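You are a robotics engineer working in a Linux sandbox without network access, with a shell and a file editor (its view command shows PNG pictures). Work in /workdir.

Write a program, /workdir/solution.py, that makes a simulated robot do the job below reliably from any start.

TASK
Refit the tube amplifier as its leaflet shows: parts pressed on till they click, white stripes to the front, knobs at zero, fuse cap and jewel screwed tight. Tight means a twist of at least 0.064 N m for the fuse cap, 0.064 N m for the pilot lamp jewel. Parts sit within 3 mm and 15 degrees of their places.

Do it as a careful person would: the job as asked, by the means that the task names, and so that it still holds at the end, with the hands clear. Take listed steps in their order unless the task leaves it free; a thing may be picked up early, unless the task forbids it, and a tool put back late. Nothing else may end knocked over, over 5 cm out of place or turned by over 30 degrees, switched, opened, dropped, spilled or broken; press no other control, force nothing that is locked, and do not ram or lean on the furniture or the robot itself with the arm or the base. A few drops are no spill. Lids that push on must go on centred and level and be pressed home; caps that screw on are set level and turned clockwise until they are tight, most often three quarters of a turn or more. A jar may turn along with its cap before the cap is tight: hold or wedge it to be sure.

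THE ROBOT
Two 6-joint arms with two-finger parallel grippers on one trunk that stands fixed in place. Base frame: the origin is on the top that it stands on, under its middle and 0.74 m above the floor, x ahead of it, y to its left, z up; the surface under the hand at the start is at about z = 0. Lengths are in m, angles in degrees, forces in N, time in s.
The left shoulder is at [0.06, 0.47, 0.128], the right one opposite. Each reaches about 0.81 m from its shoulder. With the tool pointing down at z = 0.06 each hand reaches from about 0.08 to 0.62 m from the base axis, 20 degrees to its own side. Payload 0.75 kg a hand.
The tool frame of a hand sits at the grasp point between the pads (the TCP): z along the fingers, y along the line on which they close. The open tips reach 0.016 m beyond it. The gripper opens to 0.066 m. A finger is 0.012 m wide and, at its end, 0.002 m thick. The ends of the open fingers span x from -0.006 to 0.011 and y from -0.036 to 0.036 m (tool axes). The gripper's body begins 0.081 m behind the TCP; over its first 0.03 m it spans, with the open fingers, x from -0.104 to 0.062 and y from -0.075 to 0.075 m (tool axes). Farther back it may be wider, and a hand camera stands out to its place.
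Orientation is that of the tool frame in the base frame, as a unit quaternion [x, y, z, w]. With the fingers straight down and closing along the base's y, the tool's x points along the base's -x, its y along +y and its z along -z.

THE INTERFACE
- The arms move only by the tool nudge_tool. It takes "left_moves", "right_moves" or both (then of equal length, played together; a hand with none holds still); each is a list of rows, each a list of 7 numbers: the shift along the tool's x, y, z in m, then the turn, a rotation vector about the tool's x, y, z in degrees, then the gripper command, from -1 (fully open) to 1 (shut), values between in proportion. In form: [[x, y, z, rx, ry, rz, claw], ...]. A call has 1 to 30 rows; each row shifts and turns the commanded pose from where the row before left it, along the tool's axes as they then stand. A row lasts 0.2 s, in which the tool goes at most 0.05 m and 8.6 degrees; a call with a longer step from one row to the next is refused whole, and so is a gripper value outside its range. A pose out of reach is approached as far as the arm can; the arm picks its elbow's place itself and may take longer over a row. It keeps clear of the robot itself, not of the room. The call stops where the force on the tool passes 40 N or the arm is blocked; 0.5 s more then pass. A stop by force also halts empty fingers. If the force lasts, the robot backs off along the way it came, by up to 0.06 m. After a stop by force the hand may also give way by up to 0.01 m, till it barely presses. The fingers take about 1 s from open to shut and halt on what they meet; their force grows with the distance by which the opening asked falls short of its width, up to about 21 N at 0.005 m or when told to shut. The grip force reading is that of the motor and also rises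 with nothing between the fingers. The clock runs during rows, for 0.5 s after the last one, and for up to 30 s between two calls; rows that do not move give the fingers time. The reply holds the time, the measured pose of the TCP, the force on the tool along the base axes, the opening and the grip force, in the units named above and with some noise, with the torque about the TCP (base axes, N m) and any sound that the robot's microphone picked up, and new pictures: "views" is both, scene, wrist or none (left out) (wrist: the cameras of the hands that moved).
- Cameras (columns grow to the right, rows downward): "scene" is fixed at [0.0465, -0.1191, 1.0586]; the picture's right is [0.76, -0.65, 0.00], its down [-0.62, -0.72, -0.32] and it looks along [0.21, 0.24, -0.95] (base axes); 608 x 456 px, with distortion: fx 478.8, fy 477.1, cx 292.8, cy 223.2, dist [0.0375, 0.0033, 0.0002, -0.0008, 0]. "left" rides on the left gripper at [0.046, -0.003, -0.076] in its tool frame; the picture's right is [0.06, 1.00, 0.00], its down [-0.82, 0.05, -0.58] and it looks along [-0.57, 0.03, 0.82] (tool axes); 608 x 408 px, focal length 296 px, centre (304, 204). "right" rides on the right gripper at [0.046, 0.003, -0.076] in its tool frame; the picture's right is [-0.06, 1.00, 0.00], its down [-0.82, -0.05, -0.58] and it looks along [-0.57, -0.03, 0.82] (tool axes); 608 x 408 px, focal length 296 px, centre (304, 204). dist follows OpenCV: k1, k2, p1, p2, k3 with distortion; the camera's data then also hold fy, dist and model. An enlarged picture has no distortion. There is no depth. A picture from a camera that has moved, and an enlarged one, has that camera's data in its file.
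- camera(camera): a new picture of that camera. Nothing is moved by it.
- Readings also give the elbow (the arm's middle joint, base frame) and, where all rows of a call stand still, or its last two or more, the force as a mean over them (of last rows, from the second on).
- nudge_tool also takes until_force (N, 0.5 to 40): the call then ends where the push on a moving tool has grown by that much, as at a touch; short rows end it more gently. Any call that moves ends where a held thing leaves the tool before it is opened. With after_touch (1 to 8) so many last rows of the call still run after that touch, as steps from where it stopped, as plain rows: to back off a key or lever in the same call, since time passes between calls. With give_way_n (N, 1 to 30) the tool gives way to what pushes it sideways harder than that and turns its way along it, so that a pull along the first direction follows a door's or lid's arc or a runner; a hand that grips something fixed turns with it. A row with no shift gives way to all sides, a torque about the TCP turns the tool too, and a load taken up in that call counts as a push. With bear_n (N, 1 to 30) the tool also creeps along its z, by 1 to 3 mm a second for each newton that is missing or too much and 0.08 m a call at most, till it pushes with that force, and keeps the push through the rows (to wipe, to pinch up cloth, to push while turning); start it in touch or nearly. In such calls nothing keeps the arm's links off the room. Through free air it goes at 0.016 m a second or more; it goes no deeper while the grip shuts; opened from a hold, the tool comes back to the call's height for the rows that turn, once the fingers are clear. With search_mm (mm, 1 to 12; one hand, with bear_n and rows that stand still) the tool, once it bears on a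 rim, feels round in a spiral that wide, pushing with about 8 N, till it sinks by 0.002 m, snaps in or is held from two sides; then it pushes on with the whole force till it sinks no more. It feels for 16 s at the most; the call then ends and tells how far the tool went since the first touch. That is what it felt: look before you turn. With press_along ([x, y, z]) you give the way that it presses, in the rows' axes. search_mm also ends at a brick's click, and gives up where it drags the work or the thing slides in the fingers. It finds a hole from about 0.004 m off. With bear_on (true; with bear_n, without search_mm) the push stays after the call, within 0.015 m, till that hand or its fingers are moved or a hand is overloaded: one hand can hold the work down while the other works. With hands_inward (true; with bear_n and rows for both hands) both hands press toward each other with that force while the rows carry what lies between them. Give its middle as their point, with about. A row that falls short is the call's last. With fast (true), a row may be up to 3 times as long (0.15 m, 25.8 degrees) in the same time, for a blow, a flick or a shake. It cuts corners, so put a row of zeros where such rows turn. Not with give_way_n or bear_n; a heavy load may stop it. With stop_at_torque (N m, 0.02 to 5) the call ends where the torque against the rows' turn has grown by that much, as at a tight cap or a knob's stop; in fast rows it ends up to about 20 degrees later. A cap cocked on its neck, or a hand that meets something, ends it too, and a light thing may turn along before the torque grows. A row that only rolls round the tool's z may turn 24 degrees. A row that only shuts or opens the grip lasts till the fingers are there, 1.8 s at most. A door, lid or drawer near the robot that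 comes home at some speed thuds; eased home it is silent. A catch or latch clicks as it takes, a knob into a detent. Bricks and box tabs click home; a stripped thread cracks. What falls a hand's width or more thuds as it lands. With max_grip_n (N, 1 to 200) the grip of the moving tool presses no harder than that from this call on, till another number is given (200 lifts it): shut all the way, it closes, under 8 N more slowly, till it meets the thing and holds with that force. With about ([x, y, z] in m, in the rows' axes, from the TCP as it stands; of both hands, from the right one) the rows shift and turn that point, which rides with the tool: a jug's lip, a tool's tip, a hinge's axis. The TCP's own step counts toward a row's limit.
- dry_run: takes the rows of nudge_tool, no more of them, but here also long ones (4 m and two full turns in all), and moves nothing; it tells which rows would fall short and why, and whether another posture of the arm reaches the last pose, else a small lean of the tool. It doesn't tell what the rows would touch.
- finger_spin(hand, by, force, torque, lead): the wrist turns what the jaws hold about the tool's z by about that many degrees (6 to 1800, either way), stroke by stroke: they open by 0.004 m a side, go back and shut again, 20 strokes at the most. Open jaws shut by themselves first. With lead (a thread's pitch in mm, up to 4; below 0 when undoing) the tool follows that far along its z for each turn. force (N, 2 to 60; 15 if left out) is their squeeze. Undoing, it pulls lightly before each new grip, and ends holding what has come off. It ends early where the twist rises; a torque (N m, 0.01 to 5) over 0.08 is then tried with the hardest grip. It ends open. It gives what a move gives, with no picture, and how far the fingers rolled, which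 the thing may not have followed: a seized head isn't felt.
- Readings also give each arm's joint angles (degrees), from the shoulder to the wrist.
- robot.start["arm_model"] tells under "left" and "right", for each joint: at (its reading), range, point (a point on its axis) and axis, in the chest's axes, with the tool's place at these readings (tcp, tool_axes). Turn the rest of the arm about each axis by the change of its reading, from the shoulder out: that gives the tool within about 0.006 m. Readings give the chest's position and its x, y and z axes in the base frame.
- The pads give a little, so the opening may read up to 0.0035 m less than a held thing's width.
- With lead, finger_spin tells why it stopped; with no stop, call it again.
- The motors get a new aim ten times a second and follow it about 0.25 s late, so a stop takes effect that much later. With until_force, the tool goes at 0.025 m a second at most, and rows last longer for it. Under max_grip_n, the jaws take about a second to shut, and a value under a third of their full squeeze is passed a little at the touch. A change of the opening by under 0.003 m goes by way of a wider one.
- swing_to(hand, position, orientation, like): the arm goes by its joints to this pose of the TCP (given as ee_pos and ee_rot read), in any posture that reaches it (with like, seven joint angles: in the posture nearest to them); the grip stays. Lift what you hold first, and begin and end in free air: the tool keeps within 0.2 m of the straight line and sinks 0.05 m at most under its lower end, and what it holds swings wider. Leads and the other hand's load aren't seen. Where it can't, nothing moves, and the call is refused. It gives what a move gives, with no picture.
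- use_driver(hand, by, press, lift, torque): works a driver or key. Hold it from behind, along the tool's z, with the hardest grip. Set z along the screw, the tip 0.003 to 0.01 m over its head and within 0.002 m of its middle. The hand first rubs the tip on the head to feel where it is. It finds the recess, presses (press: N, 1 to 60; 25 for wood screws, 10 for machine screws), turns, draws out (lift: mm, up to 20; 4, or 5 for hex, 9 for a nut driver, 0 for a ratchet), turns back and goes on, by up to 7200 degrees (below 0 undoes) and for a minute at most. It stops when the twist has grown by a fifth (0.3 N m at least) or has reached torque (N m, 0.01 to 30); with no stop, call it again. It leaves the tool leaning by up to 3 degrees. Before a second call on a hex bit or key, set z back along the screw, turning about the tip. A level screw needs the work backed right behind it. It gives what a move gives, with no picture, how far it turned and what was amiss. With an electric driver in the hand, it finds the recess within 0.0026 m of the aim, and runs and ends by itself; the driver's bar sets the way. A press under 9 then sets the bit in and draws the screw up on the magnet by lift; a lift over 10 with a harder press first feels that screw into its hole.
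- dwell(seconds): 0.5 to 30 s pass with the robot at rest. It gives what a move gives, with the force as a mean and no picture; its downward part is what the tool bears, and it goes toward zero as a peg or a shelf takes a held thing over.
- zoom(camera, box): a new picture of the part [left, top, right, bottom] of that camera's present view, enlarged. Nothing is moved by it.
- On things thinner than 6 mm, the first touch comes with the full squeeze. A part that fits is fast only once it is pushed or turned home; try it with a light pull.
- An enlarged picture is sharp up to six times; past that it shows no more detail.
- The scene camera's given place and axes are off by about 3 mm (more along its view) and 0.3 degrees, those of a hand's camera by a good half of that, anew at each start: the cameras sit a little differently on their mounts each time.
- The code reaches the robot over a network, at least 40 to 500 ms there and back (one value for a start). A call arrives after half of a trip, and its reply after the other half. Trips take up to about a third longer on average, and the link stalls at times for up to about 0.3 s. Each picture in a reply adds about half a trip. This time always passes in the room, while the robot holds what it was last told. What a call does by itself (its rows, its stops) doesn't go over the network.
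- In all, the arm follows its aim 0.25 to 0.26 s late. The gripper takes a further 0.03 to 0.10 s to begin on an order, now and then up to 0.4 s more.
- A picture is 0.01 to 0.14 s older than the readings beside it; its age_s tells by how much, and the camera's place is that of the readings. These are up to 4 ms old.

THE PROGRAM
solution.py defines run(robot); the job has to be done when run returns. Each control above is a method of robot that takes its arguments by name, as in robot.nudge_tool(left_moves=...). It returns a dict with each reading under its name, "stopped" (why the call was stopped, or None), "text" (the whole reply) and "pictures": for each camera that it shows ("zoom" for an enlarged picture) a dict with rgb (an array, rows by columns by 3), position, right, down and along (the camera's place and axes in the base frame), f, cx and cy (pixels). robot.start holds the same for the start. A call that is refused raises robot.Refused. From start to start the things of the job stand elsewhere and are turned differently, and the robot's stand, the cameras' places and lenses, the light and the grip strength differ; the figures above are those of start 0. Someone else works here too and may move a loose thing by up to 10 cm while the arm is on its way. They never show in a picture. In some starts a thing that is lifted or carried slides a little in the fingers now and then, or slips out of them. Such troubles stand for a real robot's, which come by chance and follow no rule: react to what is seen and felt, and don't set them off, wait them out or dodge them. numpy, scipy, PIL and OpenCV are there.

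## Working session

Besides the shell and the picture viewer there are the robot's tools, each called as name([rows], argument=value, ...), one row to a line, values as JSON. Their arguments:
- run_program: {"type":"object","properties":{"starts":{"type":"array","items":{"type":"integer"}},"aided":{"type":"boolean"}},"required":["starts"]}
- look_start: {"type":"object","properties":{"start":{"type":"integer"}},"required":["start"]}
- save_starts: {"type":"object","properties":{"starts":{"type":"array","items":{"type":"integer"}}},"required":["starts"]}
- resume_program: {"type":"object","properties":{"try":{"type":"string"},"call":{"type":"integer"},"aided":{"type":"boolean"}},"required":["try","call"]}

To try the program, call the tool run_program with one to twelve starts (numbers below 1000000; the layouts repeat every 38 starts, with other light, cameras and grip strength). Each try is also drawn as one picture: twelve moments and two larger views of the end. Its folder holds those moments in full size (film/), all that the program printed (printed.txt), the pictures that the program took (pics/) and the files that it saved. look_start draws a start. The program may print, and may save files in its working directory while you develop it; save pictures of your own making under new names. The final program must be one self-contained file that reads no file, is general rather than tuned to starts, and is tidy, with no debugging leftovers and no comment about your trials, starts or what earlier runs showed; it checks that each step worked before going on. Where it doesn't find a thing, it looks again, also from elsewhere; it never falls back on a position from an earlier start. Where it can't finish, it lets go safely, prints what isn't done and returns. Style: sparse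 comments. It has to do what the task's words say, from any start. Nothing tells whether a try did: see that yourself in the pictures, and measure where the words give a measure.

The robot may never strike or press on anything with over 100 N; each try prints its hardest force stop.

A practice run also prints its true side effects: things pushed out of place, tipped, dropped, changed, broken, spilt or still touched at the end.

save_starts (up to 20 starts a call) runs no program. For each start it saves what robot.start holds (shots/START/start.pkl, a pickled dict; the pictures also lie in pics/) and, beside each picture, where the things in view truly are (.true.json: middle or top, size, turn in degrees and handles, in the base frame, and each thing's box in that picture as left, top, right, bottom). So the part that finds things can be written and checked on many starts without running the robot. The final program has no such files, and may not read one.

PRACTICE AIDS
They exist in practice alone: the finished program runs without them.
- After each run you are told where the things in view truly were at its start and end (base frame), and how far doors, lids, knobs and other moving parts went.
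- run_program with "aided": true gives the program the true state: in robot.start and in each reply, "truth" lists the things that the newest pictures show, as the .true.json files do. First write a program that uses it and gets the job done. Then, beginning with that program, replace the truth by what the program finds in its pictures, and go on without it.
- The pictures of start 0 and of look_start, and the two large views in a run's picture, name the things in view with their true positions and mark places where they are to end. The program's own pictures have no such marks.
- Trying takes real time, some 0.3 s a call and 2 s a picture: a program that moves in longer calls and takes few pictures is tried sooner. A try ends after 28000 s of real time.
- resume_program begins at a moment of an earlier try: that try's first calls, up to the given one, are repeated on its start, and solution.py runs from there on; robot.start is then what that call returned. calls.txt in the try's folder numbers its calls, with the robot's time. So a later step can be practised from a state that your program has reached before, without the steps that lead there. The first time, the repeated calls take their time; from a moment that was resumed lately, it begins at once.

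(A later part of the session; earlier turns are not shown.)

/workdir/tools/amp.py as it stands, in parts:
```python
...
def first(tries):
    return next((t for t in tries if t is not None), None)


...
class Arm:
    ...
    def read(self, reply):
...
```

run_program(starts=[161,163,158,130,143,153,127,137,124,126,128,131])

```text
start 161: the program ran to its end; ended at 1562 s after 959 calls; force stops 0; side effects: none; picture: runs/030_start161/film.png
truly, at the start (base frame, m): cartridge fuse middle [0.264, 0.237, 0.02], turned 101.0 degrees; power tube middle [0.402, 0.373, 0.057], turned -59.0 degrees; power tube middle [0.37, 0.258, 0.057], turned -114.0 degrees; rectifier tube middle [0.423, 0.269, 0.052], turned -29.0 degrees; filter capacitor middle [0.125, 0.085, 0.038], turned -109.0 degrees; filter capacitor middle [0.487, 0.031, 0.038], turned 90.0 degrees; preamp tube middle [0.359, 0.31, 0.042], turned -79.0 degrees; tube shield middle [0.45, -0.275, 0.032], turned 129.0 degrees; preamp tube middle [0.296, 0.351, 0.042], turned -39.0 degrees; tube shield middle [0.506, -0.097, 0.032], turned 158.0 degrees; preamp tube middle [0.317, 0.247, 0.042], turned 1.0 degrees; tube shield middle [0.551, -0.181, 0.032], turned 69.0 degrees; amplifier knob middle [0.136, -0.131, 0.01], turned -41.0 degrees; amplifier knob middle [0.252, -0.212, 0.01], turned 174.0 degrees; amplifier knob middle [0.332, -0.19, 0.01], turned -81.0 degrees; amplifier knob middle [0.24, -0.26, 0.01], turned -159.0 degrees
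truly, at the end (base frame, m): power tube middle [0.397, 0.067, 0.108], turned -94.0 degrees; power tube middle [0.397, 0.127, 0.108], turned -89.0 degrees; rectifier tube middle [0.397, 0.007, 0.103], turned -92.0 degrees; filter capacitor middle [0.329, -0.101, 0.095], turned -89.0 degrees; filter capacitor middle [0.329, -0.043, 0.095], turned -89.0 degrees; tube shield middle [0.331, 0.017, 0.089], turned -67.0 degrees; tube shield middle [0.331, 0.072, 0.089], turned 90.0 degrees; tube shield middle [0.331, 0.127, 0.089], turned -60.0 degrees; amplifier knob middle [0.275, 0.14, 0.068], turned -90.0 degrees; amplifier knob middle [0.275, 0.058, 0.068], turned -90.0 degrees; amplifier knob middle [0.275, 0.099, 0.068], turned -90.0 degrees; amplifier knob middle [0.275, -0.024, 0.068], turned -91.0 degrees; amplifier knob middle [0.275, 0.017, 0.068], turned -90.0 degrees; fuse cap middle [0.273, -0.11, 0.081], turned 134.0 degrees; pilot lamp jewel middle [0.273, -0.068, 0.074], turned 87.0 degrees; service case middle [0.321, -0.46, 0.017], turned -90.0 degrees

start 163: the program ran to its end; ended at 6811 s after 3158 calls; force stops 0; side effects: amp filter0 is still touched; picture: runs/030_start163/film.png
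truly, at the start (base frame, m): cartridge fuse middle [0.306, 0.235, 0.02], turned 88.0 degrees; power tube middle [0.472, 0.335, 0.057], turned -72.0 degrees; power tube middle [0.414, 0.231, 0.057], turned -127.0 degrees; rectifier tube middle [0.468, 0.229, 0.052], turned -42.0 degrees; filter capacitor middle [0.177, 0.311, 0.038], turned -105.0 degrees; filter capacitor middle [0.333, 0.419, 0.038], turned -46.0 degrees; preamp tube middle [0.416, 0.284, 0.042], turned -92.0 degrees; tube shield middle [0.151, -0.186, 0.032], turned -177.0 degrees; preamp tube middle [0.364, 0.339, 0.042], turned -52.0 degrees; tube shield middle [0.486, 0.056, 0.032], turned -76.0 degrees; preamp tube middle [0.36, 0.233, 0.042], turned -12.0 degrees; tube shield middle [0.209, -0.138, 0.032], turned -146.0 degrees; amplifier knob middle [0.171, -0.053, 0.01], turned -124.0 degrees; amplifier knob middle [0.203, -0.212, 0.01], turned -43.0 degrees; amplifier knob middle [0.219, -0.057, 0.01], turned -2.0 degrees; amplifier knob middle [0.264, -0.239, 0.01], turned -138.0 degrees
truly, at the end (base frame, m): power tube middle [0.397, 0.067, 0.108], turned -90.0 degrees; power tube middle [0.397, 0.127, 0.108], turned -88.0 degrees; rectifier tube middle [0.397, 0.007, 0.103], turned -89.0 degrees; filter capacitor middle [0.302, 0.429, 0.268], turned -30.0 degrees; filter capacitor middle [0.329, -0.101, 0.095], turned -90.0 degrees; preamp tube middle [0.417, 0.284, 0.042], turned -92.0 degrees; tube shield middle [0.151, -0.186, 0.032], turned -177.0 degrees; preamp tube middle [0.364, 0.339, 0.042], turned -52.0 degrees; tube shield middle [0.486, 0.056, 0.032], turned -76.0 degrees; preamp tube middle [0.357, 0.262, 0.031], turned 11.0 degrees; tube shield middle [0.209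, -0.138, 0.032], turned -146.0 degrees; amplifier knob middle [0.173, -0.051, 0.01], turned -122.0 degrees; amplifier knob middle [0.275, 0.058, 0.068], turned -94.0 degrees; amplifier knob middle [0.234, -0.054, 0.01], turned 0.0 degrees; amplifier knob middle [0.275, 0.017, 0.068], turned -90.0 degrees; amplifier knob middle [0.275, 0.099, 0.068], turned -90.0 degrees
not done: a part that came loose has not clicked home again
not done: preamp 1: the preamp is not where it was seen
not done: preamp 2: no preamp is seen
not done: preamp 3: no preamp is seen
not done: shield 1: the preamp is not in
not done: shield 2: the preamp is not in
not done: shield 3: the preamp is not in
not done: bulb 1: no bulb is seen
not done: fuse 1: no fuse is seen
not done: jewel 1: the bulb is not in
not done: cap 1: the fuse is not in
not done: knob 1: the knob is not where it was seen
not done: knob 5: the knob is not where it was seen

start 158: the program ran to its end; ended at 2518 s after 1591 calls; force stops 0; side effects: none; picture: runs/030_start158/film.png
truly, at the start (base frame, m): cartridge fuse middle [0.292, 0.254, 0.02], turned 89.0 degrees; power tube middle [0.457, 0.356, 0.057], turned -71.0 degrees; power tube middle [0.4, 0.251, 0.057], turned -126.0 degrees; rectifier tube middle [0.454, 0.25, 0.052], turned -41.0 degrees; filter capacitor middle [0.148, 0.099, 0.038], turned -75.0 degrees; filter capacitor middle [0.382, 0.479, 0.038], turned 85.0 degrees; preamp tube middle [0.401, 0.304, 0.042], turned -91.0 degrees; tube shield middle [0.09, -0.195, 0.032], turned 121.0 degrees; preamp tube middle [0.349, 0.358, 0.042], turned -51.0 degrees; tube shield middle [0.47, -0.066, 0.032], turned -92.0 degrees; preamp tube middle [0.346, 0.253, 0.042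], turned -11.0 degrees; tube shield middle [0.495, -0.001, 0.032], turned -96.0 degrees; amplifier knob middle [0.187, -0.194, 0.01], turned -73.0 degrees; amplifier knob middle [0.265, -0.164, 0.01], turned -93.0 degrees; amplifier knob middle [0.336, -0.184, 0.01], turned -27.0 degrees; amplifier knob middle [0.319, -0.246, 0.01], turned 83.0 degrees
truly, at the end (base frame, m): power tube middle [0.397, 0.067, 0.108], turned -94.0 degrees; power tube middle [0.397, 0.127, 0.108], turned -90.0 degrees; rectifier tube middle [0.397, 0.007, 0.103], turned -95.0 degrees; filter capacitor middle [0.329, -0.101, 0.095], turned -89.0 degrees; filter capacitor middle [0.299, 0.006, 0.072], turned -170.0 degrees; tube shield middle [0.332, 0.017, 0.09], turned 90.0 degrees; tube shield middle [0.331, 0.072, 0.089], turned -123.0 degrees; tube shield middle [0.331, 0.127, 0.089], turned 88.0 degrees; amplifier knob middle [0.275, 0.14, 0.068], turned -90.0 degrees; amplifier knob middle [0.275, 0.099, 0.068], turned -90.0 degrees; amplifier knob middle [0.256, 0.007, 0.065], turned -79.0 degrees; amplifier knob middle [0.275, -0.024, 0.068], turned -90.0 degrees; amplifier knob middle [0.275, 0.058, 0.068], turned -90.0 degrees; fuse cap middle [0.273, -0.11, 0.081], turned 89.0 degrees; pilot lamp jewel middle [0.273, -0.068, 0.074], turned 91.0 degrees; service case middle [0.321, -0.46, 0.017], turned -90.0 degrees
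not done: a part that came loose has not clicked home again
not done: jewel 1: no jewel is seen
not done: a part that came loose has not clicked home again
not done: a part that came loose has not clicked home again

start 130: the program ran to its end; ended at 2053 s after 1133 calls; force stops 0; side effects: none; picture: runs/030_start130/film.png
truly, at the start (base frame, m): cartridge fuse middle [0.324, 0.273, 0.02], turned 104.0 degrees; power tube middle [0.457, 0.414, 0.057], turned -56.0 degrees; power tube middle [0.429, 0.299, 0.057], turned -111.0 degrees; rectifier tube middle [0.482, 0.311, 0.052], turned -26.0 degrees; filter capacitor middle [0.193, 0.086, 0.038], turned 143.0 degrees; filter capacitor middle [0.223, 0.369, 0.017], turned 104.0 degrees; preamp tube middle [0.417, 0.35, 0.042], turned -76.0 degrees; tube shield middle [0.205, -0.084, 0.032], turned -151.0 degrees; preamp tube middle [0.352, 0.389, 0.042], turned -36.0 degrees; tube shield middle [0.477, 0.092, 0.032], turned 117.0 degrees; preamp tube middle [0.377, 0.286, 0.042], turned 4.0 degrees; tube shield middle [0.605, -0.119, 0.032], turned -27.0 degrees; amplifier knob middle [0.185, -0.021, 0.01], turned -104.0 degrees; amplifier knob middle [0.21, -0.183, 0.01], turned -73.0 degrees; amplifier knob middle [0.316, -0.134, 0.01], turned -30.0 degrees; amplifier knob middle [0.437, -0.125, 0.01], turned 91.0 degrees
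truly, at the end (base frame, m): power tube middle [0.397, 0.117, 0.108], turned -91.0 degrees; power tube middle [0.397, 0.177, 0.108], turned -88.0 degrees; rectifier tube middle [0.397, 0.057, 0.103], turned -90.0 degrees; filter capacitor middle [0.329, -0.051, 0.095], turned -90.0 degrees; filter capacitor middle [0.223, 0.369, 0.017], turned 104.0 degrees; tube shield middle [0.331, 0.067, 0.089], turned 12.0 degrees; preamp tube middle [0.331, 0.177, 0.086], turned -110.0 degrees; tube shield middle [0.331, 0.122, 0.089], turned -159.0 degrees; tube shield middle [0.331, 0.177, 0.089], turned 64.0 degrees; amplifier knob middle [0.275, 0.19, 0.068], turned -90.0 degrees; amplifier knob middle [0.275, 0.149, 0.068], turned -91.0 degrees; amplifier knob middle [0.275, 0.108, 0.068], turned -90.0 degrees; amplifier knob middle [0.275, 0.026, 0.068], turned -90.0 degrees; amplifier knob middle [0.275, 0.067, 0.068], turned -91.0 degrees; fuse cap middle [0.273, -0.06, 0.081], turned 64.0 degrees; pilot lamp jewel middle [0.273, -0.018, 0.074], turned 136.0 degrees
not done: capacitor 2: the capacitor was missed

start 143: the program ran to its end; ended at 2285 s after 1199 calls; force stops 0; side effects: none; picture: runs/030_start143/film.png
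truly, at the start (base frame, m): power tube middle [0.381, 0.358, 0.057], turned -59.0 degrees; power tube middle [0.348, 0.243, 0.057], turned -114.0 degrees; rectifier tube middle [0.401, 0.254, 0.052], turned -29.0 degrees; filter capacitor middle [0.487, 0.313, 0.038], turned -84.0 degrees; filter capacitor middle [0.145, 0.285, 0.017], turned 111.0 degrees; preamp tube middle [0.338, 0.295, 0.042], turned -79.0 degrees; tube shield middle [0.176, 0.019, 0.032], turned 131.0 degrees; preamp tube middle [0.275, 0.337, 0.042], turned -39.0 degrees; tube shield middle [0.151, -0.201, 0.032], turned -55.0 degrees; preamp tube middle [0.295, 0.233, 0.042], turned 1.0 degrees; tube shield middle [0.459, -0.269, 0.032], turned 51.0 degrees; amplifier knob middle [0.186, -0.063, 0.01], turned 35.0 degrees; amplifier knob middle [0.234, -0.26, 0.01], turned -97.0 degrees; amplifier knob middle [0.267, -0.184, 0.01], turned -26.0 degrees; amplifier knob middle [0.214, -0.129, 0.01], turned -95.0 degrees; amplifier knob middle [0.394, -0.172, 0.01], turned 33.0 degrees
truly, at the end (base frame, m): power tube middle [0.397, 0.067, 0.108], turned -90.0 degrees; power tube middle [0.397, 0.127, 0.108], turned -89.0 degrees; rectifier tube middle [0.397, 0.007, 0.103], turned -91.0 degrees; filter capacitor middle [0.329, -0.101, 0.095], turned -90.0 degrees; filter capacitor middle [0.329, -0.043, 0.095], turned -90.0 degrees; tube shield middle [0.331, 0.017, 0.089], turned 129.0 degrees; tube shield middle [0.331, 0.072, 0.089], turned -27.0 degrees; tube shield middle [0.331, 0.127, 0.089], turned -121.0 degrees; amplifier knob middle [0.275, 0.14, 0.068], turned -91.0 degrees; amplifier knob middle [0.275, -0.024, 0.068], turned -90.0 degrees; amplifier knob middle [0.275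, 0.099, 0.068], turned -90.0 degrees; amplifier knob middle [0.275, 0.058, 0.068], turned -89.0 degrees; amplifier knob middle [0.275, 0.017, 0.068], turned -89.0 degrees; fuse cap middle [0.273, -0.11, 0.081], turned 149.0 degrees; pilot lamp jewel middle [0.273, -0.068, 0.074], turned -83.0 degrees; service case middle [0.321, -0.46, 0.017], turned -90.0 degrees

start 153: the program ran to its end; ended at 2258 s after 1414 calls; force stops 0; side effects: none; picture: runs/030_start153/film.png
truly, at the start (base frame, m): cartridge fuse middle [0.315, 0.166, 0.02], turned 89.0 degrees; power tube middle [0.479, 0.269, 0.057], turned -71.0 degrees; power tube middle [0.423, 0.164, 0.057], turned -126.0 degrees; rectifier tube middle [0.477, 0.163, 0.052], turned -41.0 degrees; filter capacitor middle [0.137, 0.195, 0.038], turned 134.0 degrees; filter capacitor middle [0.264, 0.391, 0.038], turned -9.0 degrees; preamp tube middle [0.424, 0.217, 0.042], turned -91.0 degrees; tube shield middle [0.453, -0.285, 0.032], turned 81.0 degrees; preamp tube middle [0.371, 0.271, 0.042], turned -51.0 degrees; tube shield middle [0.648, -0.258, 0.032], turned 99.0 degrees; preamp tube middle [0.369, 0.165, 0.042], turned -11.0 degrees; tube shield middle [0.507, -0.089, 0.032], turned -129.0 degrees; amplifier knob middle [0.181, -0.169, 0.01], turned 109.0 degrees; amplifier knob middle [0.254, -0.256, 0.01], turned -90.0 degrees; amplifier knob middle [0.326, -0.23, 0.01], turned -117.0 degrees; amplifier knob middle [0.254, -0.303, 0.01], turned -127.0 degrees
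truly, at the end (base frame, m): power tube middle [0.397, 0.017, 0.109], turned -87.0 degrees; power tube middle [0.397, 0.077, 0.108], turned -88.0 degrees; rectifier tube middle [0.397, -0.043, 0.103], turned -92.0 degrees; filter capacitor middle [0.329, -0.151, 0.095], turned -90.0 degrees; filter capacitor middle [0.606, 0.636, 0.017], turned -112.0 degrees; tube shield middle [0.331, -0.033, 0.089], turned 161.0 degrees; preamp tube middle [0.324, 0.318, 0.019], turned 108.0 degrees; tube shield middle [0.648, -0.258, 0.032], turned 99.0 degrees; tube shield middle [0.331, 0.022, 0.089], turned -52.0 degrees; amplifier knob middle [0.275, 0.049, 0.068], turned -91.0 degrees; amplifier knob middle [0.275, 0.09, 0.068], turned -91.0 degrees; amplifier knob middle [0.275, -0.074, 0.068], turned -91.0 degrees; amplifier knob middle [0.275, -0.033, 0.068], turned -90.0 degrees; amplifier knob middle [0.275, 0.008, 0.068], turned -90.0 degrees; fuse cap middle [0.273, -0.16, 0.081], turned -65.0 degrees; pilot lamp jewel middle [0.273, -0.118, 0.074], turned -133.0 degrees
not done: a part that came loose has not clicked home again
not done: preamp 3: no preamp is seen
not done: shield 3: the preamp is not in

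start 127: the program ran to its end; ended at 3330 s after 1854 calls; force stops 1, the hardest at 41 N; side effects: none; picture: runs/030_start127/film.png
truly, at the start (base frame, m): cartridge fuse middle [0.33, 0.209, 0.02], turned 92.0 degrees; power tube middle [0.488, 0.321, 0.057], turned -68.0 degrees; power tube middle [0.438, 0.213, 0.057], turned -123.0 degrees; rectifier tube middle [0.492, 0.215, 0.052], turned -38.0 degrees; filter capacitor middle [0.49, 0.268, 0.044], turned -103.0 degrees; filter capacitor middle [0.325, 0.42, 0.038], turned 112.0 degrees; preamp tube middle [0.436, 0.266, 0.042], turned -88.0 degrees; tube shield middle [0.159, -0.121, 0.032], turned -17.0 degrees; preamp tube middle [0.38, 0.317, 0.042], turned -48.0 degrees; tube shield middle [0.487, -0.16, 0.032], turned -116.0 degrees; preamp tube middle [0.384, 0.211, 0.042], turned -8.0 degrees; tube shield middle [0.556, -0.182, 0.032], turned -21.0 degrees; amplifier knob middle [0.253, -0.2, 0.01], turned -153.0 degrees; amplifier knob middle [0.188, -0.193, 0.01], turned -94.0 degrees; amplifier knob middle [0.298, -0.176, 0.01], turned -99.0 degrees; amplifier knob middle [0.302, -0.23, 0.01], turned -110.0 degrees
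truly, at the end (base frame, m): power tube middle [0.396, 0.067, 0.108], turned -93.0 degrees; power tube middle [0.396, 0.127, 0.108], turned -87.0 degrees; rectifier tube middle [0.396, 0.007, 0.103], turned -96.0 degrees; filter capacitor middle [0.329, -0.101, 0.095], turned -90.0 degrees; tube shield middle [0.33, 0.072, 0.089], turned 18.0 degrees; tube shield middle [0.33, 0.127, 0.089], turned -77.0 degrees; tube shield middle [0.556, -0.182, 0.032], turned -21.0 degrees; amplifier knob middle [0.274, 0.058, 0.068], turned -90.0 degrees; amplifier knob middle [0.274, 0.14, 0.068], turned -92.0 degrees; amplifier knob middle [0.274, -0.024, 0.068], turned -90.0 degrees; amplifier knob middle [0.274, 0.017, 0.068], turned -98.0 degrees; amplifier knob middle [0.274, 0.099, 0.068], turned -90.0 degrees; fuse cap middle [0.273, -0.11, 0.081], turned 131.0 degrees; pilot lamp jewel middle [0.272, -0.068, 0.075], turned 172.0 degrees; service case middle [0.321, -0.46, 0.017], turned -90.0 degrees; air duster can middle [0.476, -0.433, 0.049], turned -90.0 degrees
not done: a part that came loose has not clicked home again
not done: preamp 1: the preamp is not where it was seen
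not done: shield 1: the preamp is not in
not done: jewel 1: no hand can get at it

start 137: the program ran to its end; ended at 1615 s after 1020 calls; force stops 0; side effects: none; picture: runs/030_start137/film.png
truly, at the start (base frame, m): power tube middle [0.456, 0.349, 0.057], turned -67.0 degrees; power tube middle [0.408, 0.24, 0.057], turned -122.0 degrees; rectifier tube middle [0.462, 0.243, 0.052], turned -37.0 degrees; filter capacitor middle [0.483, 0.064, 0.038], turned 60.0 degrees; filter capacitor middle [0.306, 0.446, 0.038], turned -73.0 degrees; preamp tube middle [0.405, 0.293, 0.042], turned -87.0 degrees; tube shield middle [0.438, -0.25, 0.032], turned -35.0 degrees; preamp tube middle [0.348, 0.343, 0.042], turned -47.0 degrees; tube shield middle [0.505, -0.193, 0.032], turned -13.0 degrees; preamp tube middle [0.354, 0.237, 0.042], turned -7.0 degrees; tube shield middle [0.498, -0.104, 0.032], turned -5.0 degrees; amplifier knob middle [0.149, -0.13, 0.01], turned 91.0 degrees; amplifier knob middle [0.233, -0.258, 0.01], turned -51.0 degrees; amplifier knob middle [0.248, -0.193, 0.01], turned -106.0 degrees; amplifier knob middle [0.341, -0.178, 0.01], turned -88.0 degrees; pilot bulb middle [0.219, 0.334, 0.014], turned -108.0 degrees
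truly, at the end (base frame, m): power tube middle [0.397, 0.067, 0.108], turned -95.0 degrees; power tube middle [0.397, 0.127, 0.108], turned -91.0 degrees; rectifier tube middle [0.397, 0.007, 0.103], turned -93.0 degrees; filter capacitor middle [0.329, -0.043, 0.095], turned -88.0 degrees; filter capacitor middle [0.329, -0.101, 0.095], turned -90.0 degrees; tube shield middle [0.331, 0.072, 0.089], turned 23.0 degrees; tube shield middle [0.331, 0.017, 0.089], turned 15.0 degrees; tube shield middle [0.331, 0.127, 0.089], turned -113.0 degrees; amplifier knob middle [0.275, 0.14, 0.068], turned -89.0 degrees; amplifier knob middle [0.275, -0.024, 0.068], turned -91.0 degrees; amplifier knob middle [0.275, 0.099, 0.068], turned -90.0 degrees; amplifier knob middle [0.275, 0.058, 0.068], turned -90.0 degrees; amplifier knob middle [0.275, 0.017, 0.068], turned -90.0 degrees; fuse cap middle [0.273, -0.11, 0.081], turned -27.0 degrees; pilot lamp jewel middle [0.273, -0.068, 0.074], turned -3.0 degrees; service case middle [0.321, -0.46, 0.017], turned -90.0 degrees

start 124: the program ran to its end; ended at 2618 s after 1451 calls; force stops 1, the hardest at 40 N; side effects: none; picture: runs/030_start124/film.png
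truly, at the start (base frame, m): cartridge fuse middle [0.288, 0.216, 0.02], turned 95.0 degrees; power tube middle [0.44, 0.336, 0.057], turned -65.0 degrees; power tube middle [0.395, 0.226, 0.057], turned -120.0 degrees; rectifier tube middle [0.449, 0.23, 0.052], turned -35.0 degrees; filter capacitor middle [0.182, 0.251, 0.038], turned -47.0 degrees; filter capacitor middle [0.554, 0.359, 0.038], turned -119.0 degrees; preamp tube middle [0.391, 0.278, 0.042], turned -85.0 degrees; tube shield middle [0.097, -0.067, 0.032], turned 17.0 degrees; preamp tube middle [0.332, 0.327, 0.042], turned -45.0 degrees; tube shield middle [0.184, -0.225, 0.032], turned 110.0 degrees; preamp tube middle [0.342, 0.221, 0.042], turned -5.0 degrees; tube shield middle [0.502, -0.197, 0.032], turned -163.0 degrees; amplifier knob middle [0.145, -0.107, 0.01], turned -120.0 degrees; amplifier knob middle [0.241, -0.204, 0.01], turned -60.0 degrees; amplifier knob middle [0.318, -0.17, 0.01], turned 4.0 degrees; amplifier knob middle [0.439, -0.177, 0.01], turned -109.0 degrees
truly, at the end (base frame, m): power tube middle [0.397, 0.067, 0.108], turned -91.0 degrees; power tube middle [0.397, 0.127, 0.108], turned -87.0 degrees; rectifier tube middle [0.397, 0.007, 0.103], turned -88.0 degrees; filter capacitor middle [0.382, 0.603, 0.017], turned 65.0 degrees; filter capacitor middle [0.329, -0.101, 0.095], turned -90.0 degrees; preamp tube middle [0.397, 0.249, 0.031], turned -177.0 degrees; tube shield middle [0.331, 0.072, 0.089], turned -178.0 degrees; tube shield middle [0.184, -0.225, 0.032], turned 110.0 degrees; tube shield middle [0.331, 0.127, 0.089], turned -52.0 degrees; amplifier knob middle [0.275, 0.14, 0.068], turned -89.0 degrees; amplifier knob middle [0.275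, 0.058, 0.068], turned -90.0 degrees; amplifier knob middle [0.275, -0.024, 0.068], turned -90.0 degrees; amplifier knob middle [0.275, 0.099, 0.068], turned -90.0 degrees; amplifier knob middle [0.275, 0.017, 0.068], turned -90.0 degrees; fuse cap middle [0.273, -0.11, 0.081], turned -168.0 degrees; pilot lamp jewel middle [0.273, -0.068, 0.074], turned 137.0 degrees
not done: a part that came loose has not clicked home again
not done: preamp 1: stopped in row 4 (left hand): the held thing left the tool; the commanded pose is now the measured one
not done: shield 1: the preamp is not in

start 126: the program ran to its end; ended at 3351 s after 1936 calls; force stops 0; side effects: call swabs was pushed out of place; picture: runs/030_start126/film.png
truly, at the start (base frame, m): power tube middle [0.373, 0.367, 0.057], turned -86.0 degrees; power tube middle [0.291, 0.281, 0.057], turned -141.0 degrees; rectifier tube middle [0.343, 0.266, 0.052], turned -56.0 degrees; filter capacitor middle [0.485, 0.416, 0.038], turned -177.0 degrees; filter capacitor middle [0.484, 0.294, 0.038], turned 123.0 degrees; preamp tube middle [0.306, 0.331, 0.042], turned -106.0 degrees; tube shield middle [0.525, -0.136, 0.032], turned 101.0 degrees; preamp tube middle [0.269, 0.397, 0.042], turned -66.0 degrees; tube shield middle [0.473, -0.191, 0.032], turned -174.0 degrees; preamp tube middle [0.24, 0.296, 0.042], turned -26.0 degrees; tube shield middle [0.196, -0.091, 0.032], turned -160.0 degrees; amplifier knob middle [0.277, -0.121, 0.01], turned -110.0 degrees; amplifier knob middle [0.202, -0.215, 0.01], turned -48.0 degrees; amplifier knob middle [0.326, -0.134, 0.01], turned -40.0 degrees; amplifier knob middle [0.257, -0.186, 0.01], turned -126.0 degrees; amplifier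 knob middle [0.469, -0.127, 0.01], turned -79.0 degrees
truly, at the end (base frame, m): power tube middle [0.397, 0.117, 0.108], turned -93.0 degrees; power tube middle [0.396, 0.177, 0.108], turned -87.0 degrees; rectifier tube middle [0.397, 0.057, 0.103], turned -91.0 degrees; filter capacitor middle [0.329, -0.052, 0.095], turned -90.0 degrees; filter capacitor middle [0.19, 0.373, 0.038], turned 5.0 degrees; tube shield middle [0.525, -0.136, 0.032], turned 101.0 degrees; tube shield middle [0.331, 0.121, 0.089], turned -84.0 degrees; preamp tube middle [0.073, 0.372, 0.011], turned -162.0 degrees; tube shield middle [0.331, 0.066, 0.089], turned 179.0 degrees; amplifier knob middle [0.275, 0.066, 0.068], turned -90.0 degrees; amplifier knob middle [0.275, 0.025, 0.068], turned -91.0 degrees; amplifier knob middle [0.275, 0.107, 0.068], turned -89.0 degrees; amplifier knob middle [0.275, 0.148, 0.068], turned -89.0 degrees; amplifier knob middle [0.274, 0.189, 0.068], turned -91.0 degrees; fuse cap middle [0.273, -0.061, 0.081], turned 55.0 degrees; pilot lamp jewel middle [0.273, -0.019, 0.074], turned -175.0 degrees
not done: a part that came loose has not clicked home again
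not done: preamp 3: no preamp is seen
not done: shield 3: the preamp is not in
not done: jewel 1: no jewel is seen

start 128: the program ran to its end; ended at 2015 s after 1186 calls; force stops 2, the hardest at 42 N; side effects: none; picture: runs/030_start128/film.png
truly, at the start (base frame, m): cartridge fuse middle [0.307, 0.172, 0.02], turned 99.0 degrees; power tube middle [0.45, 0.302, 0.057], turned -61.0 degrees; power tube middle [0.413, 0.189, 0.057], turned -116.0 degrees; rectifier tube middle [0.467, 0.197, 0.052], turned -31.0 degrees; filter capacitor middle [0.625, 0.243, 0.038], turned 155.0 degrees; filter capacitor middle [0.556, 0.362, 0.038], turned -155.0 degrees; preamp tube middle [0.405, 0.241, 0.042], turned -81.0 degrees; tube shield middle [0.504, -0.228, 0.032], turned -32.0 degrees; preamp tube middle [0.343, 0.285, 0.042], turned -41.0 degrees; tube shield middle [0.506, -0.105, 0.032], turned 14.0 degrees; preamp tube middle [0.36, 0.18, 0.042], turned -1.0 degrees; tube shield middle [0.474, -0.168, 0.032], turned -118.0 degrees; amplifier knob middle [0.213, -0.134, 0.01], turned -109.0 degrees; amplifier knob middle [0.166, -0.245, 0.01], turned -9.0 degrees; amplifier knob middle [0.263, -0.227, 0.01], turned -18.0 degrees; amplifier knob middle [0.307, -0.299, 0.01], turned 16.0 degrees
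truly, at the end (base frame, m): cartridge fuse middle [0.273, -0.16, 0.073], turned 76.0 degrees; power tube middle [0.397, 0.017, 0.108], turned -89.0 degrees; power tube middle [0.397, 0.077, 0.108], turned -85.0 degrees; rectifier tube middle [0.397, -0.043, 0.103], turned -87.0 degrees; filter capacitor middle [0.329, -0.151, 0.095], turned -90.0 degrees; filter capacitor middle [0.2, 0.047, 0.017], turned 89.0 degrees; tube shield middle [0.331, -0.033, 0.089], turned -11.0 degrees; tube shield middle [0.331, 0.077, 0.089], turned -88.0 degrees; tube shield middle [0.331, 0.022, 0.089], turned 125.0 degrees; amplifier knob middle [0.275, 0.09, 0.068], turned -88.0 degrees; amplifier knob middle [0.275, 0.049, 0.068], turned -92.0 degrees; amplifier knob middle [0.275, 0.008, 0.068], turned -90.0 degrees; amplifier knob middle [0.275, -0.033, 0.068], turned -91.0 degrees; amplifier knob middle [0.275, -0.074, 0.068], turned -90.0 degrees; pilot bulb middle [0.273, -0.118, 0.069], turned -165.0 degrees; fuse cap middle [0.273, -0.16, 0.081], turned -126.0 degrees
not done: capacitor 2: stopped in row 3 (right hand): the force on the tool passed its limit at 42 N (the readings are from after the stop); the commanded pose is now the measured one

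start 131: the program ran to its end; ended at 1913 s after 937 calls; force stops 1, the hardest at 40 N; side effects: none; picture: runs/030_start131/film.png
truly, at the start (base frame, m): power tube middle [0.447, 0.377, 0.057], turned -70.0 degrees; power tube middle [0.393, 0.271, 0.057], turned -125.0 degrees; rectifier tube middle [0.447, 0.271, 0.052], turned -40.0 degrees; filter capacitor middle [0.501, 0.103, 0.038], turned -125.0 degrees; filter capacitor middle [0.084, 0.205, 0.038], turned 85.0 degrees; preamp tube middle [0.393, 0.324, 0.042], turned -90.0 degrees; tube shield middle [0.142, -0.002, 0.032], turned -93.0 degrees; preamp tube middle [0.339, 0.377, 0.042], turned -50.0 degrees; tube shield middle [0.497, -0.054, 0.032], turned 152.0 degrees; preamp tube middle [0.339, 0.271, 0.042], turned -10.0 degrees; tube shield middle [0.495, -0.175, 0.032], turned -170.0 degrees; amplifier knob middle [0.202, -0.134, 0.01], turned 140.0 degrees; amplifier knob middle [0.224, -0.215, 0.01], turned -76.0 degrees; amplifier knob middle [0.287, -0.177, 0.01], turned 36.0 degrees; amplifier knob middle [0.305, -0.221, 0.01], turned 89.0 degrees; amplifier knob middle [0.342, -0.169, 0.01], turned -75.0 degrees
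truly, at the end (base frame, m): power tube middle [0.397, 0.067, 0.108], turned -92.0 degrees; power tube middle [0.393, 0.271, 0.057], turned -125.0 degrees; rectifier tube middle [0.447, 0.271, 0.052], turned -40.0 degrees; filter capacitor middle [0.501, 0.103, 0.038], turned -125.0 degrees; filter capacitor middle [0.218, 0.375, 0.017], turned -80.0 degrees; preamp tube middle [0.393, 0.324, 0.042], turned -90.0 degrees; tube shield middle [0.142, -0.002, 0.032], turned -93.0 degrees; preamp tube middle [0.339, 0.378, 0.042], turned -50.0 degrees; tube shield middle [0.497, -0.054, 0.032], turned 152.0 degrees; preamp tube middle [0.339, 0.271, 0.042], turned -10.0 degrees; tube shield middle [0.495, -0.175, 0.032], turned -170.0 degrees; amplifier knob middle [0.202, -0.134, 0.01], turned 140.0 degrees; amplifier knob middle [0.191, 0.075, 0.01], turned -104.0 degrees; amplifier knob middle [0.287, -0.177, 0.01], turned 36.0 degrees; amplifier knob middle [0.136, -0.095, 0.01], turned -122.0 degrees; amplifier knob middle [0.342, -0.169, 0.01], turned -75.0 degrees
not done: a part that came loose has not clicked home again
not done: preamp 1: the preamp is not where it was seen
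not done: shield 1: the preamp is not in
not done: knob 1: the knob is not where it was seen
```

```bash
cd /workdir; grep -n -B1 -A40 '===== capacitor 1' runs/030_start163/dev.txt | cut -c1-150 | head -70; grep -h 'heard' runs/030*/dev.txt | sed 's/.*heard/heard/' | sort | uniq -c
```

```text
64-done capacitor loosened 0 t 386 cpu 43
65:===== capacitor 1 left cost 1.7 pitch 8 [0.18 0.31 0.  ]   t 386
66-examine capacitor [ 1.59 -0.29 -0.37 -0.01] score 0.60
67-grip capacitor w 33.7 [ 0.08  0.15  0.15 -0.6   0.23 -0.95]
68-pnp [ 0.64 -0.39  0.09]
69-refit [-0.29  0.05  0.92 -0.06 -0.07 -0.27] wide 0.56 score 0.55
70-pnp [ 0.52 -0.49  0.2 ]
71-refit [-0.16  0.03  0.31  0.03  0.25 -0.04] wide 0.58 score 0.57
72-hover [-0.28  0.13 -0.06  0.23  0.15  1.51]
73-plunge 0 aim [0. 0.] at [-0.19  0.25] depth 2.8
74-press 0 2.2 []
75-press 5 1.7 []
76-press 10 -0.2 []
77-  !! t435  heard: snap
78-press 15 -0.9 ['snap']
79-rest [-0.74 -0.13 -0.24 -0.3  -0.77 -0.88]
80-done capacitor loosened 0 t 438 cpu 44
81-===== preamp 0 left cost 1.3 pitch 8 [0.36 0.24 0.01]   t 438
82-  !! t445  heard: pop
83-examine preamp [ 0.   -6.83 -9.   -0.2 ] score 0.21
84-TROUBLE the preamp is not where it was seen
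85-SURVEY missing [] scores [0.71 0.71 0.7  0.7  0.67 0.67 0.65 0.65 0.64 0.62 0.55] lying ['bulb'] cpu 54
86-===== preamp 0 left cost 1.3 pitch 8 [0.36 0.24 0.01]   t 523
87-examine preamp [ 0.   -8.86 -8.42 -0.39] score 0.20
88-TROUBLE the preamp is not where it was seen
89-scrutiny preamp [ 502.38 -496.08] was 0.41  now 0.11 lying [-6.17 -4.57]
90-scrutiny preamp [ 483.86 -379.76] was 0.40 lying now 0.23  [0.09 6.24]
91-scrutiny preamp [ 493.12 -329.55] was 0.38  now 0.25  [-1.29  7.32]
92-scrutiny preamp [ 488.81 -440.77] was 0.36  now 0.20  [-5.71  4.72]
93-scrutiny preamp [573.17 226.83] was 0.15 lying now 0.20 lying [-4.71 -0.21]
94-scrutiny preamp [ 578.81 -259.11] was 0.04 lying now 0.23 lying [  0.61 -10.94]
95-SURVEY missing ['preamp'] scores [0.72 0.71 0.71 0.7  0.66 0.66 0.65 0.65 0.64 0.62 0.55] lying ['bulb'] cpu 72
96-===== preamp 0 left cost 2.1 pitch 8 [0.42 0.29 0.01]   t 683
97-examine preamp [ 0.   -8.26 -8.11 -0.11] score 0.19
98-TROUBLE the preamp is not where it was seen
99-scrutiny preamp [ 490.01 -496.83] was 0.41  now 0.14 lying [1.46 9.64]
100-scrutiny preamp [ 484.29 -377.45] was 0.37  now 0.23  [-0.73  4.55]
101-scrutiny preamp [ 513.09 -465.95] was 0.33 lying now 0.09 lying [-2.84 -3.57]
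102-scrutiny preamp [ 585.89 -150.09] was 0.20 lying now 0.19 lying [0.4  0.32]
103-scrutiny preamp [573.8  226.59] was 0.14 lying now 0.17 lying [-2.67  3.14]
104-scrutiny preamp [ 577.82 -258.72] was 0.08 lying now 0.23 lying [  1.7 -11.2]
105-SURVEY missing ['preamp'] scores [0.71 0.71 0.7  0.7  0.67 0.66 0.65 0.65 0.64 0.62 0.55] lying ['bulb'] cpu 90
     15 heard: pop
      1 heard: pop, pop
    177 heard: snap
      1 heard: thud
```

```bash
cd /workdir
cat > tools/sum.py <<'EOF'
import sys,re
NUM=r'-?\d+\.\d*'
full='-a' in sys.argv
W=int(([a[2:] for a in sys.argv if a.startswith('-w')]+[330])[0])
for f in [a for a in sys.argv[1:] if a[0]!='-']:
    out=[];cur='';odd=True;quiet=[];t=''
    def flush():
        if cur.strip(): (out if odd or full else quiet).append(cur)
    for l in open(f+'/dev.txt'):
        w=l.split()
        if not w: continue
        v=[float(x) for x in re.findall(NUM,l)]
        if l.startswith('====='):
            flush();odd=False;t=w[-1];cur='%s%s %s c%s p%s%s%s:'%(w[1],w[2],w[3][0],w[5],w[7],' stage' if 'stage' in l else '',' lying' if 'lying' in l else '')
        elif w[0]=='examine': cur+=' ex'+w[-1][1:];odd|=v[-1]<.4
        elif w[0]=='refit':
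            if v[-1]<.35 or abs(v[1])>3 or max(abs(v[3]),abs(v[5]))>3: cur+=' [%.0f° %.1f %.1f %s]'%(v[1],v[3],v[5],w[-1][1:]);odd=True
        elif w[0]=='plunge': cur+=' %.1f'%v[4];odd|=int(w[1])>1
        elif w[0]=='press': cur=re.sub(r' P[^ ]*$','',cur)+' P%s:%s%s'%(w[1],w[2],'!' if 'snap' in l else '');odd|=int(w[1])>15
        elif w[0]=='SURVEY': m=l[l.index('missing')+7:l.index('scores')]+l[l.index('lying')+6:l.index('cpu')];cur+=' SURVEY'+m.replace("'",'').replace(' ','');odd|=len(m)>7 or len(cur)>60
        elif w[0]=='scrutiny': cur+=' ?%s%s>%s'%(w[1][:3],w[w.index('was')+1][1:],w[w.index('now')+1][1:])
        elif w[0]=='roll': cur+=' roll%s+%s'%(w[2],w[3])
        elif w[0]=='tighten': cur+=' tight%s/%s%s'%(w[4],w[1],'?' if w[2]=='True' else '');odd=True
        elif w[0] in('tap','fuse','set'): cur+=' s%s'%v[0];odd|=(v[0]>4 if w[0]!='set' else not 1<v[0]<6.5)
        elif w[0]=='END': t=w[2]
        elif w[0]=='travel':
            if v[0]>3 or int(w[-1])>12: cur+=' <tr%.0f/%s>'%(v[0],w[-1]);odd=True
        elif w[0] in('TROUBLE','Traceback','NOTE') or w[0]=='!!' and 'torque' not in l and not l.strip().endswith('heard: snap'): cur+=' <'+re.sub(r'!! t\d+ *|TROUBLE |heard: |stopped in row \d+ \(\w+ hand\): ','',l.strip())[:40]+'>';odd=True
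    flush();print('#',f[-12:],'t',t,'plain',len(quiet),'|',open(f+'/printed.txt').read().replace('not done: ','-').replace('\n',' ')[:100] if f!='tmp' else '')
    for c in out: print('  ',c[:W])
EOF
python tools/sum.py -w260 runs/030_start{161,137,143,130,128,153,158}
```

```text
# 030_start161 t 1556 plain 22 | 
    ?bul.46>.52 SURVEY[][bulb]
   jewel0 r c12.4 p0: ex.69 roll-2+9 2.1 tight1219/9.1
   cap0 r c6.4 p0: ex.55 roll9+38 [-1° -3.0 0.7 .44] 4.2 tight1119/3.9
# 030_start137 t 1609 plain 20 | 
    ?bul.74>.77 SURVEY[][]
   bulb0 l c1.2 p-8: ex.76 1.6 1.9 2.8 P10:-0.2!
   jewel0 r c15.4 p0: ex.62 roll-1+10 2.2 tight1300/8.8
   cap0 r c6.0 p0: ex.44 roll9+36 3.4 tight1130/4.3
   knob1 l c4.9 p16: ex.76 1.8 1.9 5.7 P5:-0.8!
# 030_start143 t 2278 plain 18 | 
    ?cap.34>.14 ?cap.24>.19 ?cap.23>.16 ?cap.22>.24 ?cap.00>.18 ?cap.00>.06 ?bul.49>.58 SURVEY[capacitor][bulb]
   capacitor0 l c8.6 p24: ex.67 <tr0/13> 1.2 1.1 2.2 P0:0.4! <no capacitor is seen> ?cap.30>.17 ?cap.22>.12 ?cap.21>.32 ?cap.16>.26 ?cap.11>.47 ?bul.53>.57 SURVEY[][capacitor,bulb]
   preamp2 l c0.7 p0: ex.70 0.6 0.3 5.3 P0:0.4!
   bulb0 l c24.4 p48 stage lying: ex.71 <tr590/8> <tr590/8> <tr590/4> s5.8
   jewel0 r c11.9 p0: ex.71 roll-2+10 2.3 tight1286/12.4 <NOTE mend capacitor 1 0.6> s1.6 P10:-1.2!
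   cap0 r c7.9 p0: ex.49 roll9+36 5.0 tight1132/2.1
   knob0 l c0.9 p0: ex.78 5.0 P5:-0.9! <pop> <NOTE mend knob 0 0.0> s0.4 P5:-2.2!
   knob4 r c4.6 p-8: ex.85 1.3 0.8 1.1 1.4 0.9 -0.4 4.7 P0:-0.6!
# 030_start130 t 2047 plain 17 | -capacitor 2: the capacitor was missed 
    ?cap.21>.25 ?cap.21>.28 ?cap.18>.18 ?cap.18>.15 ?cap.17>.23 ?cap.03>.21 ?bul.67>.68 SURVEY[capacitor][]
   capacitor0 r c0.8 p8: ex.58 5.4 P5:-0.8! <no capacitor is seen> ?cap.19>.24 ?cap.19>.15 ?cap.18>.18 ?cap.16>.25 ?cap.15>.21 ?cap.04>.19 SURVEY[capacitor][] <no capacitor is seen> ?cap.30>.16 ?cap.23>.18 ?cap.22>.21 ?cap.18>.22 ?cap.18>.12 ?cap.16>.45 SURVEY[][
   capacitor1 l c107.9 p64 stage lying: ex.54 <left hand out of reach, approached as fa> <left hand out of reach, approached as fa> <left hand out of reach, approached as fa> <left hand out of reach, approached as fa> <left hand out of reach, approached as fa> <l
   capacitor1 l c128.4 p64 stage lying: ex.55 <left hand out of reach, approached as fa> <left hand out of reach, approached as fa> <left hand out of reach, approached as fa> <left hand out of reach, approached as fa> <left hand out of reach, approached as fa> <l
   bulb0 l c1.7 p8: ex.73 5.3 P0:-0.6! <pop> <NOTE mend bulb 0 0.0> s-0.5 P0:-0.4!
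   jewel0 r c7.1 p0: ex.58 roll-22+16 2.2 tight1031/6.1
   cap0 r c12.2 p-16 stage: ex.39 [-5° 1.2 -5.4 .45] s7.6
   cap0 r c6.4 p0: ex.45 roll10+35 3.6 tight383/24.6? tight1195/1.9
# 030_start128 t 2010 plain 19 | -capacitor 2: stopped in row 3 (right hand): the force on the tool passed its limit at 42 N (the rea
    ?bul.34>.74 SURVEY[][]
   capacitor0 r c0.0 p0: ex.71 <the held thing left the tool; the comma> <the held thing left the tool; the comman> ?cap.34>.28 ?cap.18>.12 ?cap.13>.20 ?cap.11>.24 ?cap.02>.20 ?cap.00>.14 ?bul.41>.72 SURVEY[capacitor][]
   capacitor0 r c0.0 p0: ex.58 5.4 P5:-0.7! <no capacitor is seen> ?cap.48>.52 ?bul.41>.73 SURVEY[][capacitor]
   capacitor1 r c100.0 p64 stage lying: ex.54 <the force on the tool passed its limit> <the force on the tool passed its limit a> ?cap.46>.53 ?bul.42>.77 SURVEY[][capacitor]
   capacitor1 r c102.0 p64 stage lying: ex.54 <the arm was blocked (hand on something> <the arm was blocked (hand on something o> ?cap.48>.56 ?bul.41>.70 SURVEY[][capacitor]
   capacitor1 r c103.4 p64 stage lying: ex.56 <the force on the tool passed its limit> <the force on the tool passed its limit a>
   jewel0 r c6.1 p0: ex.61 roll-10+16 1.6 tight1053/11.7
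   cap0 r c8.3 p0: ex.46 roll9+38 3.0 tight1086/1.1
# 030_start153 t 2252 plain 15 | -a part that came loose has not clicked home again -preamp 3: no preamp is seen -shield 3: the pream
    ?bul.62>.78 SURVEY[][]
   capacitor1 l c7.8 p24: ex.76 1.7 0.5 4.3 P5:-0.5!
   preamp0 l c1.3 p8: <pop, pop> ex.69 <the held thing left the tool; the comman> <the held thing left the tool; the comman> ?bul.52>.77 SURVEY[][]
   preamp0 l c1.3 p8: ex.11 <the preamp is not where it was seen> SURVEY[][]
   preamp0 l c2.6 p8: ex.10 <the preamp is not where it was seen> ?pre.36>.24 ?pre.36>.28 ?pre.25>.13 ?pre.15>.04 ?pre.10>.06 ?pre.00>.04 ?bul.52>.76 SURVEY[preamp][]
   preamp1 l c0.7 p0: ex.73 7.4 <no preamp is seen> ?pre.38>.26 ?pre.35>.21 ?pre.20>.22 ?pre.14>.17 ?pre.00>.04 ?pre.00>.05 SURVEY[preamp][] <no preamp is seen> ?pre.38>.23 ?pre.36>.24 ?pre.26>.13 ?pre.14>.05 ?pre.11>.06 ?pre.00>.04 ?bul.52>.76 SURVEY[preamp][] <
   jewel0 r c13.7 p0: ex.63 roll8+10 1.8 tight1244/4.7
   cap0 r c9.0 p0: ex.05 <the cap is not where it was seen> ?pre.37>.22 ?pre.34>.21 ?pre.32>.24 ?pre.24>.13 ?pre.15>.05 ?pre.00>.04 ?cap.44>.46 SURVEY[preamp][]
   cap0 r c6.4 p0: ex.48 roll-1+37 4.9 tight1146/1.7
   knob0 r c3.4 p8: ex.73 1.2 0.6 7.7 P5:-0.7!
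# 030_start158 t 2512 plain 20 | -a part that came loose has not clicked home again -jewel 1: no jewel is seen -a part that came loos
    ?bul.51>.19 ?bul.40>.07 ?bul.39>.18 ?bul.36>.22 ?bul.35>.34 ?bul.19>.21 SURVEY[bulb][]
   preamp0 l c1.3 p8: <the held thing left the tool; the comman> <the held thing left the tool; the comman> <pop> ?bul.31>.76 SURVEY[][]
   jewel0 r c12.2 p0: ex.61 roll-2+10 2.6 tight1398/19.6? tight1691/21.6? <NOTE not tight after 1713> [3° -0.5 8.5 .48] 1.7 <the held thing left the tool; the comma> <the held thing left the tool; the comman>
   jewel0 r c18.6 p0: ex.54 roll8+10 <the held thing left the tool; the comma> <the held thing left the tool; the comman> ?jew.31>.25 ?jew.30>.30 ?jew.27>.25 ?jew.18>.37 ?jew.12>.25 ?jew.11>.34 ?jew.00>.06 SURVEY[][jewel] <no hand can get at it> ?jew.34>.28 ?jew.
   cap0 r c4.2 p0: ex.49 roll19+28 4.4 tight1162/1.7
   knob3 r c4.2 p16: ex.73 <pop> 0.4 -0.7 0.6 -0.6 -2.4 -2.1 -2.4 <pop> -2.4 <NOTE mend knob 3 0.0> s0.3 P15:-8.7 <NOTE mend knob 2 15.7> s-0.0 P15:-2.7 <NOTE mend shield 0 18.4> s-1.8 P5:-2.2!
   knob4 r c7.8 p-8 stage: ex.05 <the knob is not where it was seen> ?jew.36>.27 ?jew.27>.28 ?jew.15>.25 ?jew.11>.37 ?jew.10>.32 ?jew.00>.05 SURVEY[][jewel]
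   knob4 r c5.6 p16: ex.70 <pop> 2.0 1.7 6.5 P5:-1.5! <NOTE mend knob 4 0.0> s-0.0 P15:-2.0 <NOTE mend knob 3 10.9> s0.2 P15:-8.4 <NOTE mend capacitor 1 13.9> s1.0 P15:-30.8
```

```bash
cd /workdir; for s in 158 126 127 161; do echo == $s; awk '/===== jewel/{c++} c==1' runs/030_start$s/dev.txt | awk '/===== cap/{exit} {print}' | grep -v 'hover\|refit\|pnp\|scrut' | awk '!/^stroke/ || /False/ || (++n%12==1)' | cut -c1-120 | head -30; done
```

```text
== 158
===== jewel 0 right cost 12.2 pitch 0 [ 0.47 -0.18  0.  ]   t 1034
examine jewel [ 0.   -0.28  0.81 -0.33] score 0.61
grip jewel w 22.8 [-0.26  0.01 -0.   -1.    0.38 -1.31]
roll range -2 10
plunge 0 aim [0. 0.] at [-0.05 -0.03] depth 2.6
stroke 10 True [ 1.16  0.15 -1.44] w 23.5 0.0 t1078
stroke 255 True [-0.45  0.39 -1.56] w 23.5 -0.04 t1121
stroke 500 True [-0.42  0.55 -2.11] w 21.8 0.02 t1160
stroke 744 True [-1.63  0.67 -2.19] w 22.1 0.03 t1198
stroke 986 True [ 0.25  0.4  -2.8 ] w 23.5 0.02 t1238
stroke 1227 True [ 2.15  0.08 -2.55] w 21.8 0.06 t1275
  !! t1310 stopped in row 3 (right hand): the torque grew by the amount asked; th 
stroke 1398 False [ 0.98  0.97 -4.78] w 22.8 -0.02 t1310
tighten 19.6 True after 1398 0.06
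stroke 1479 True [ 1.67 -0.19 -2.97] w 21.8 0.05 t1330
  !! t1375 stopped in row 3 (right hand): the torque grew by the amount asked; th 
stroke 1691 False [-0.88  0.76 -3.85] w 22.8 -0.03 t1375
tighten 21.6 True after 1691 -0.07
NOTE not tight after 1713
grip jewel w 22.4 [ 0.27  0.08 -0.17 -0.02  0.61  0.56]
plunge 1 aim [0. 0.] at [-0.89 -0.63] depth 1.7
  !! t1413 stopped in row 2 (right hand): the held thing left the tool; the comma 
TROUBLE stopped in row 2 (right hand): the held thing left the tool; the commanded pose is now the measured one
== 126
===== jewel 0 right cost 34.3 pitch -40 [ 0.5  -0.04  0.  ] stage  t 1669
examine jewel [ 0.   -1.04  0.73  0.42] score 0.63
grip jewel w 22.0 [ 0.47  0.54  0.17 -0.89  0.71 -1.01]
set down short -0.0
== 127
===== jewel 0 right cost 17.9 pitch 8 [ 0.48 -0.09  0.  ] stage  t 1274
examine jewel [0.   0.92 2.29 1.16] score 0.65
grip jewel w 23.1 [ 0.25 -0.09  0.15 -0.27  0.37 -1.74]
set down short 3.8
== 161
===== jewel 0 right cost 12.4 pitch 0 [ 0.43 -0.2   0.  ]   t 896
examine jewel [ 0.    0.12 -0.63  0.84] score 0.69
grip jewel w 22.8 [ 0.21 -0.01  0.05  0.41  0.09  0.04]
roll range -2 9
plunge 0 aim [0. 0.] at [-1.05  0.96] depth 2.1
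stroke 9 True [-1.09  0.54 -1.6 ] w 21.8 0.01 t936
stroke 216 True [ 0.12  0.38 -2.28] w 23.2 0.0 t976
stroke 425 True [-0.13  0.37 -2.6 ] w 23.4 0.04 t1013
stroke 633 True [ 0.25  0.52 -3.46] w 21.8 0.02 t1055
stroke 843 True [ 0.25  0.4  -3.63] w 22.3 0.03 t1100
stroke 1051 True [-0.54  0.43 -3.43] w 23.4 -0.01 t1137
  !! t1168 stopped in row 3 (right hand): the torque grew by the amount asked; th 
stroke 1219 False [-0.25  0.58 -3.41] w 22.3 0.02 t1168
  !! t1176 stopped in row 9 (right hand): the torque grew by the amount asked; th 
tighten 9.1 False after 1219 -0.04
rest [ 0.22  1.72  0.2  -0.6   1.01  1.24]
done jewel loosened 0 t 1178 cpu 65
```

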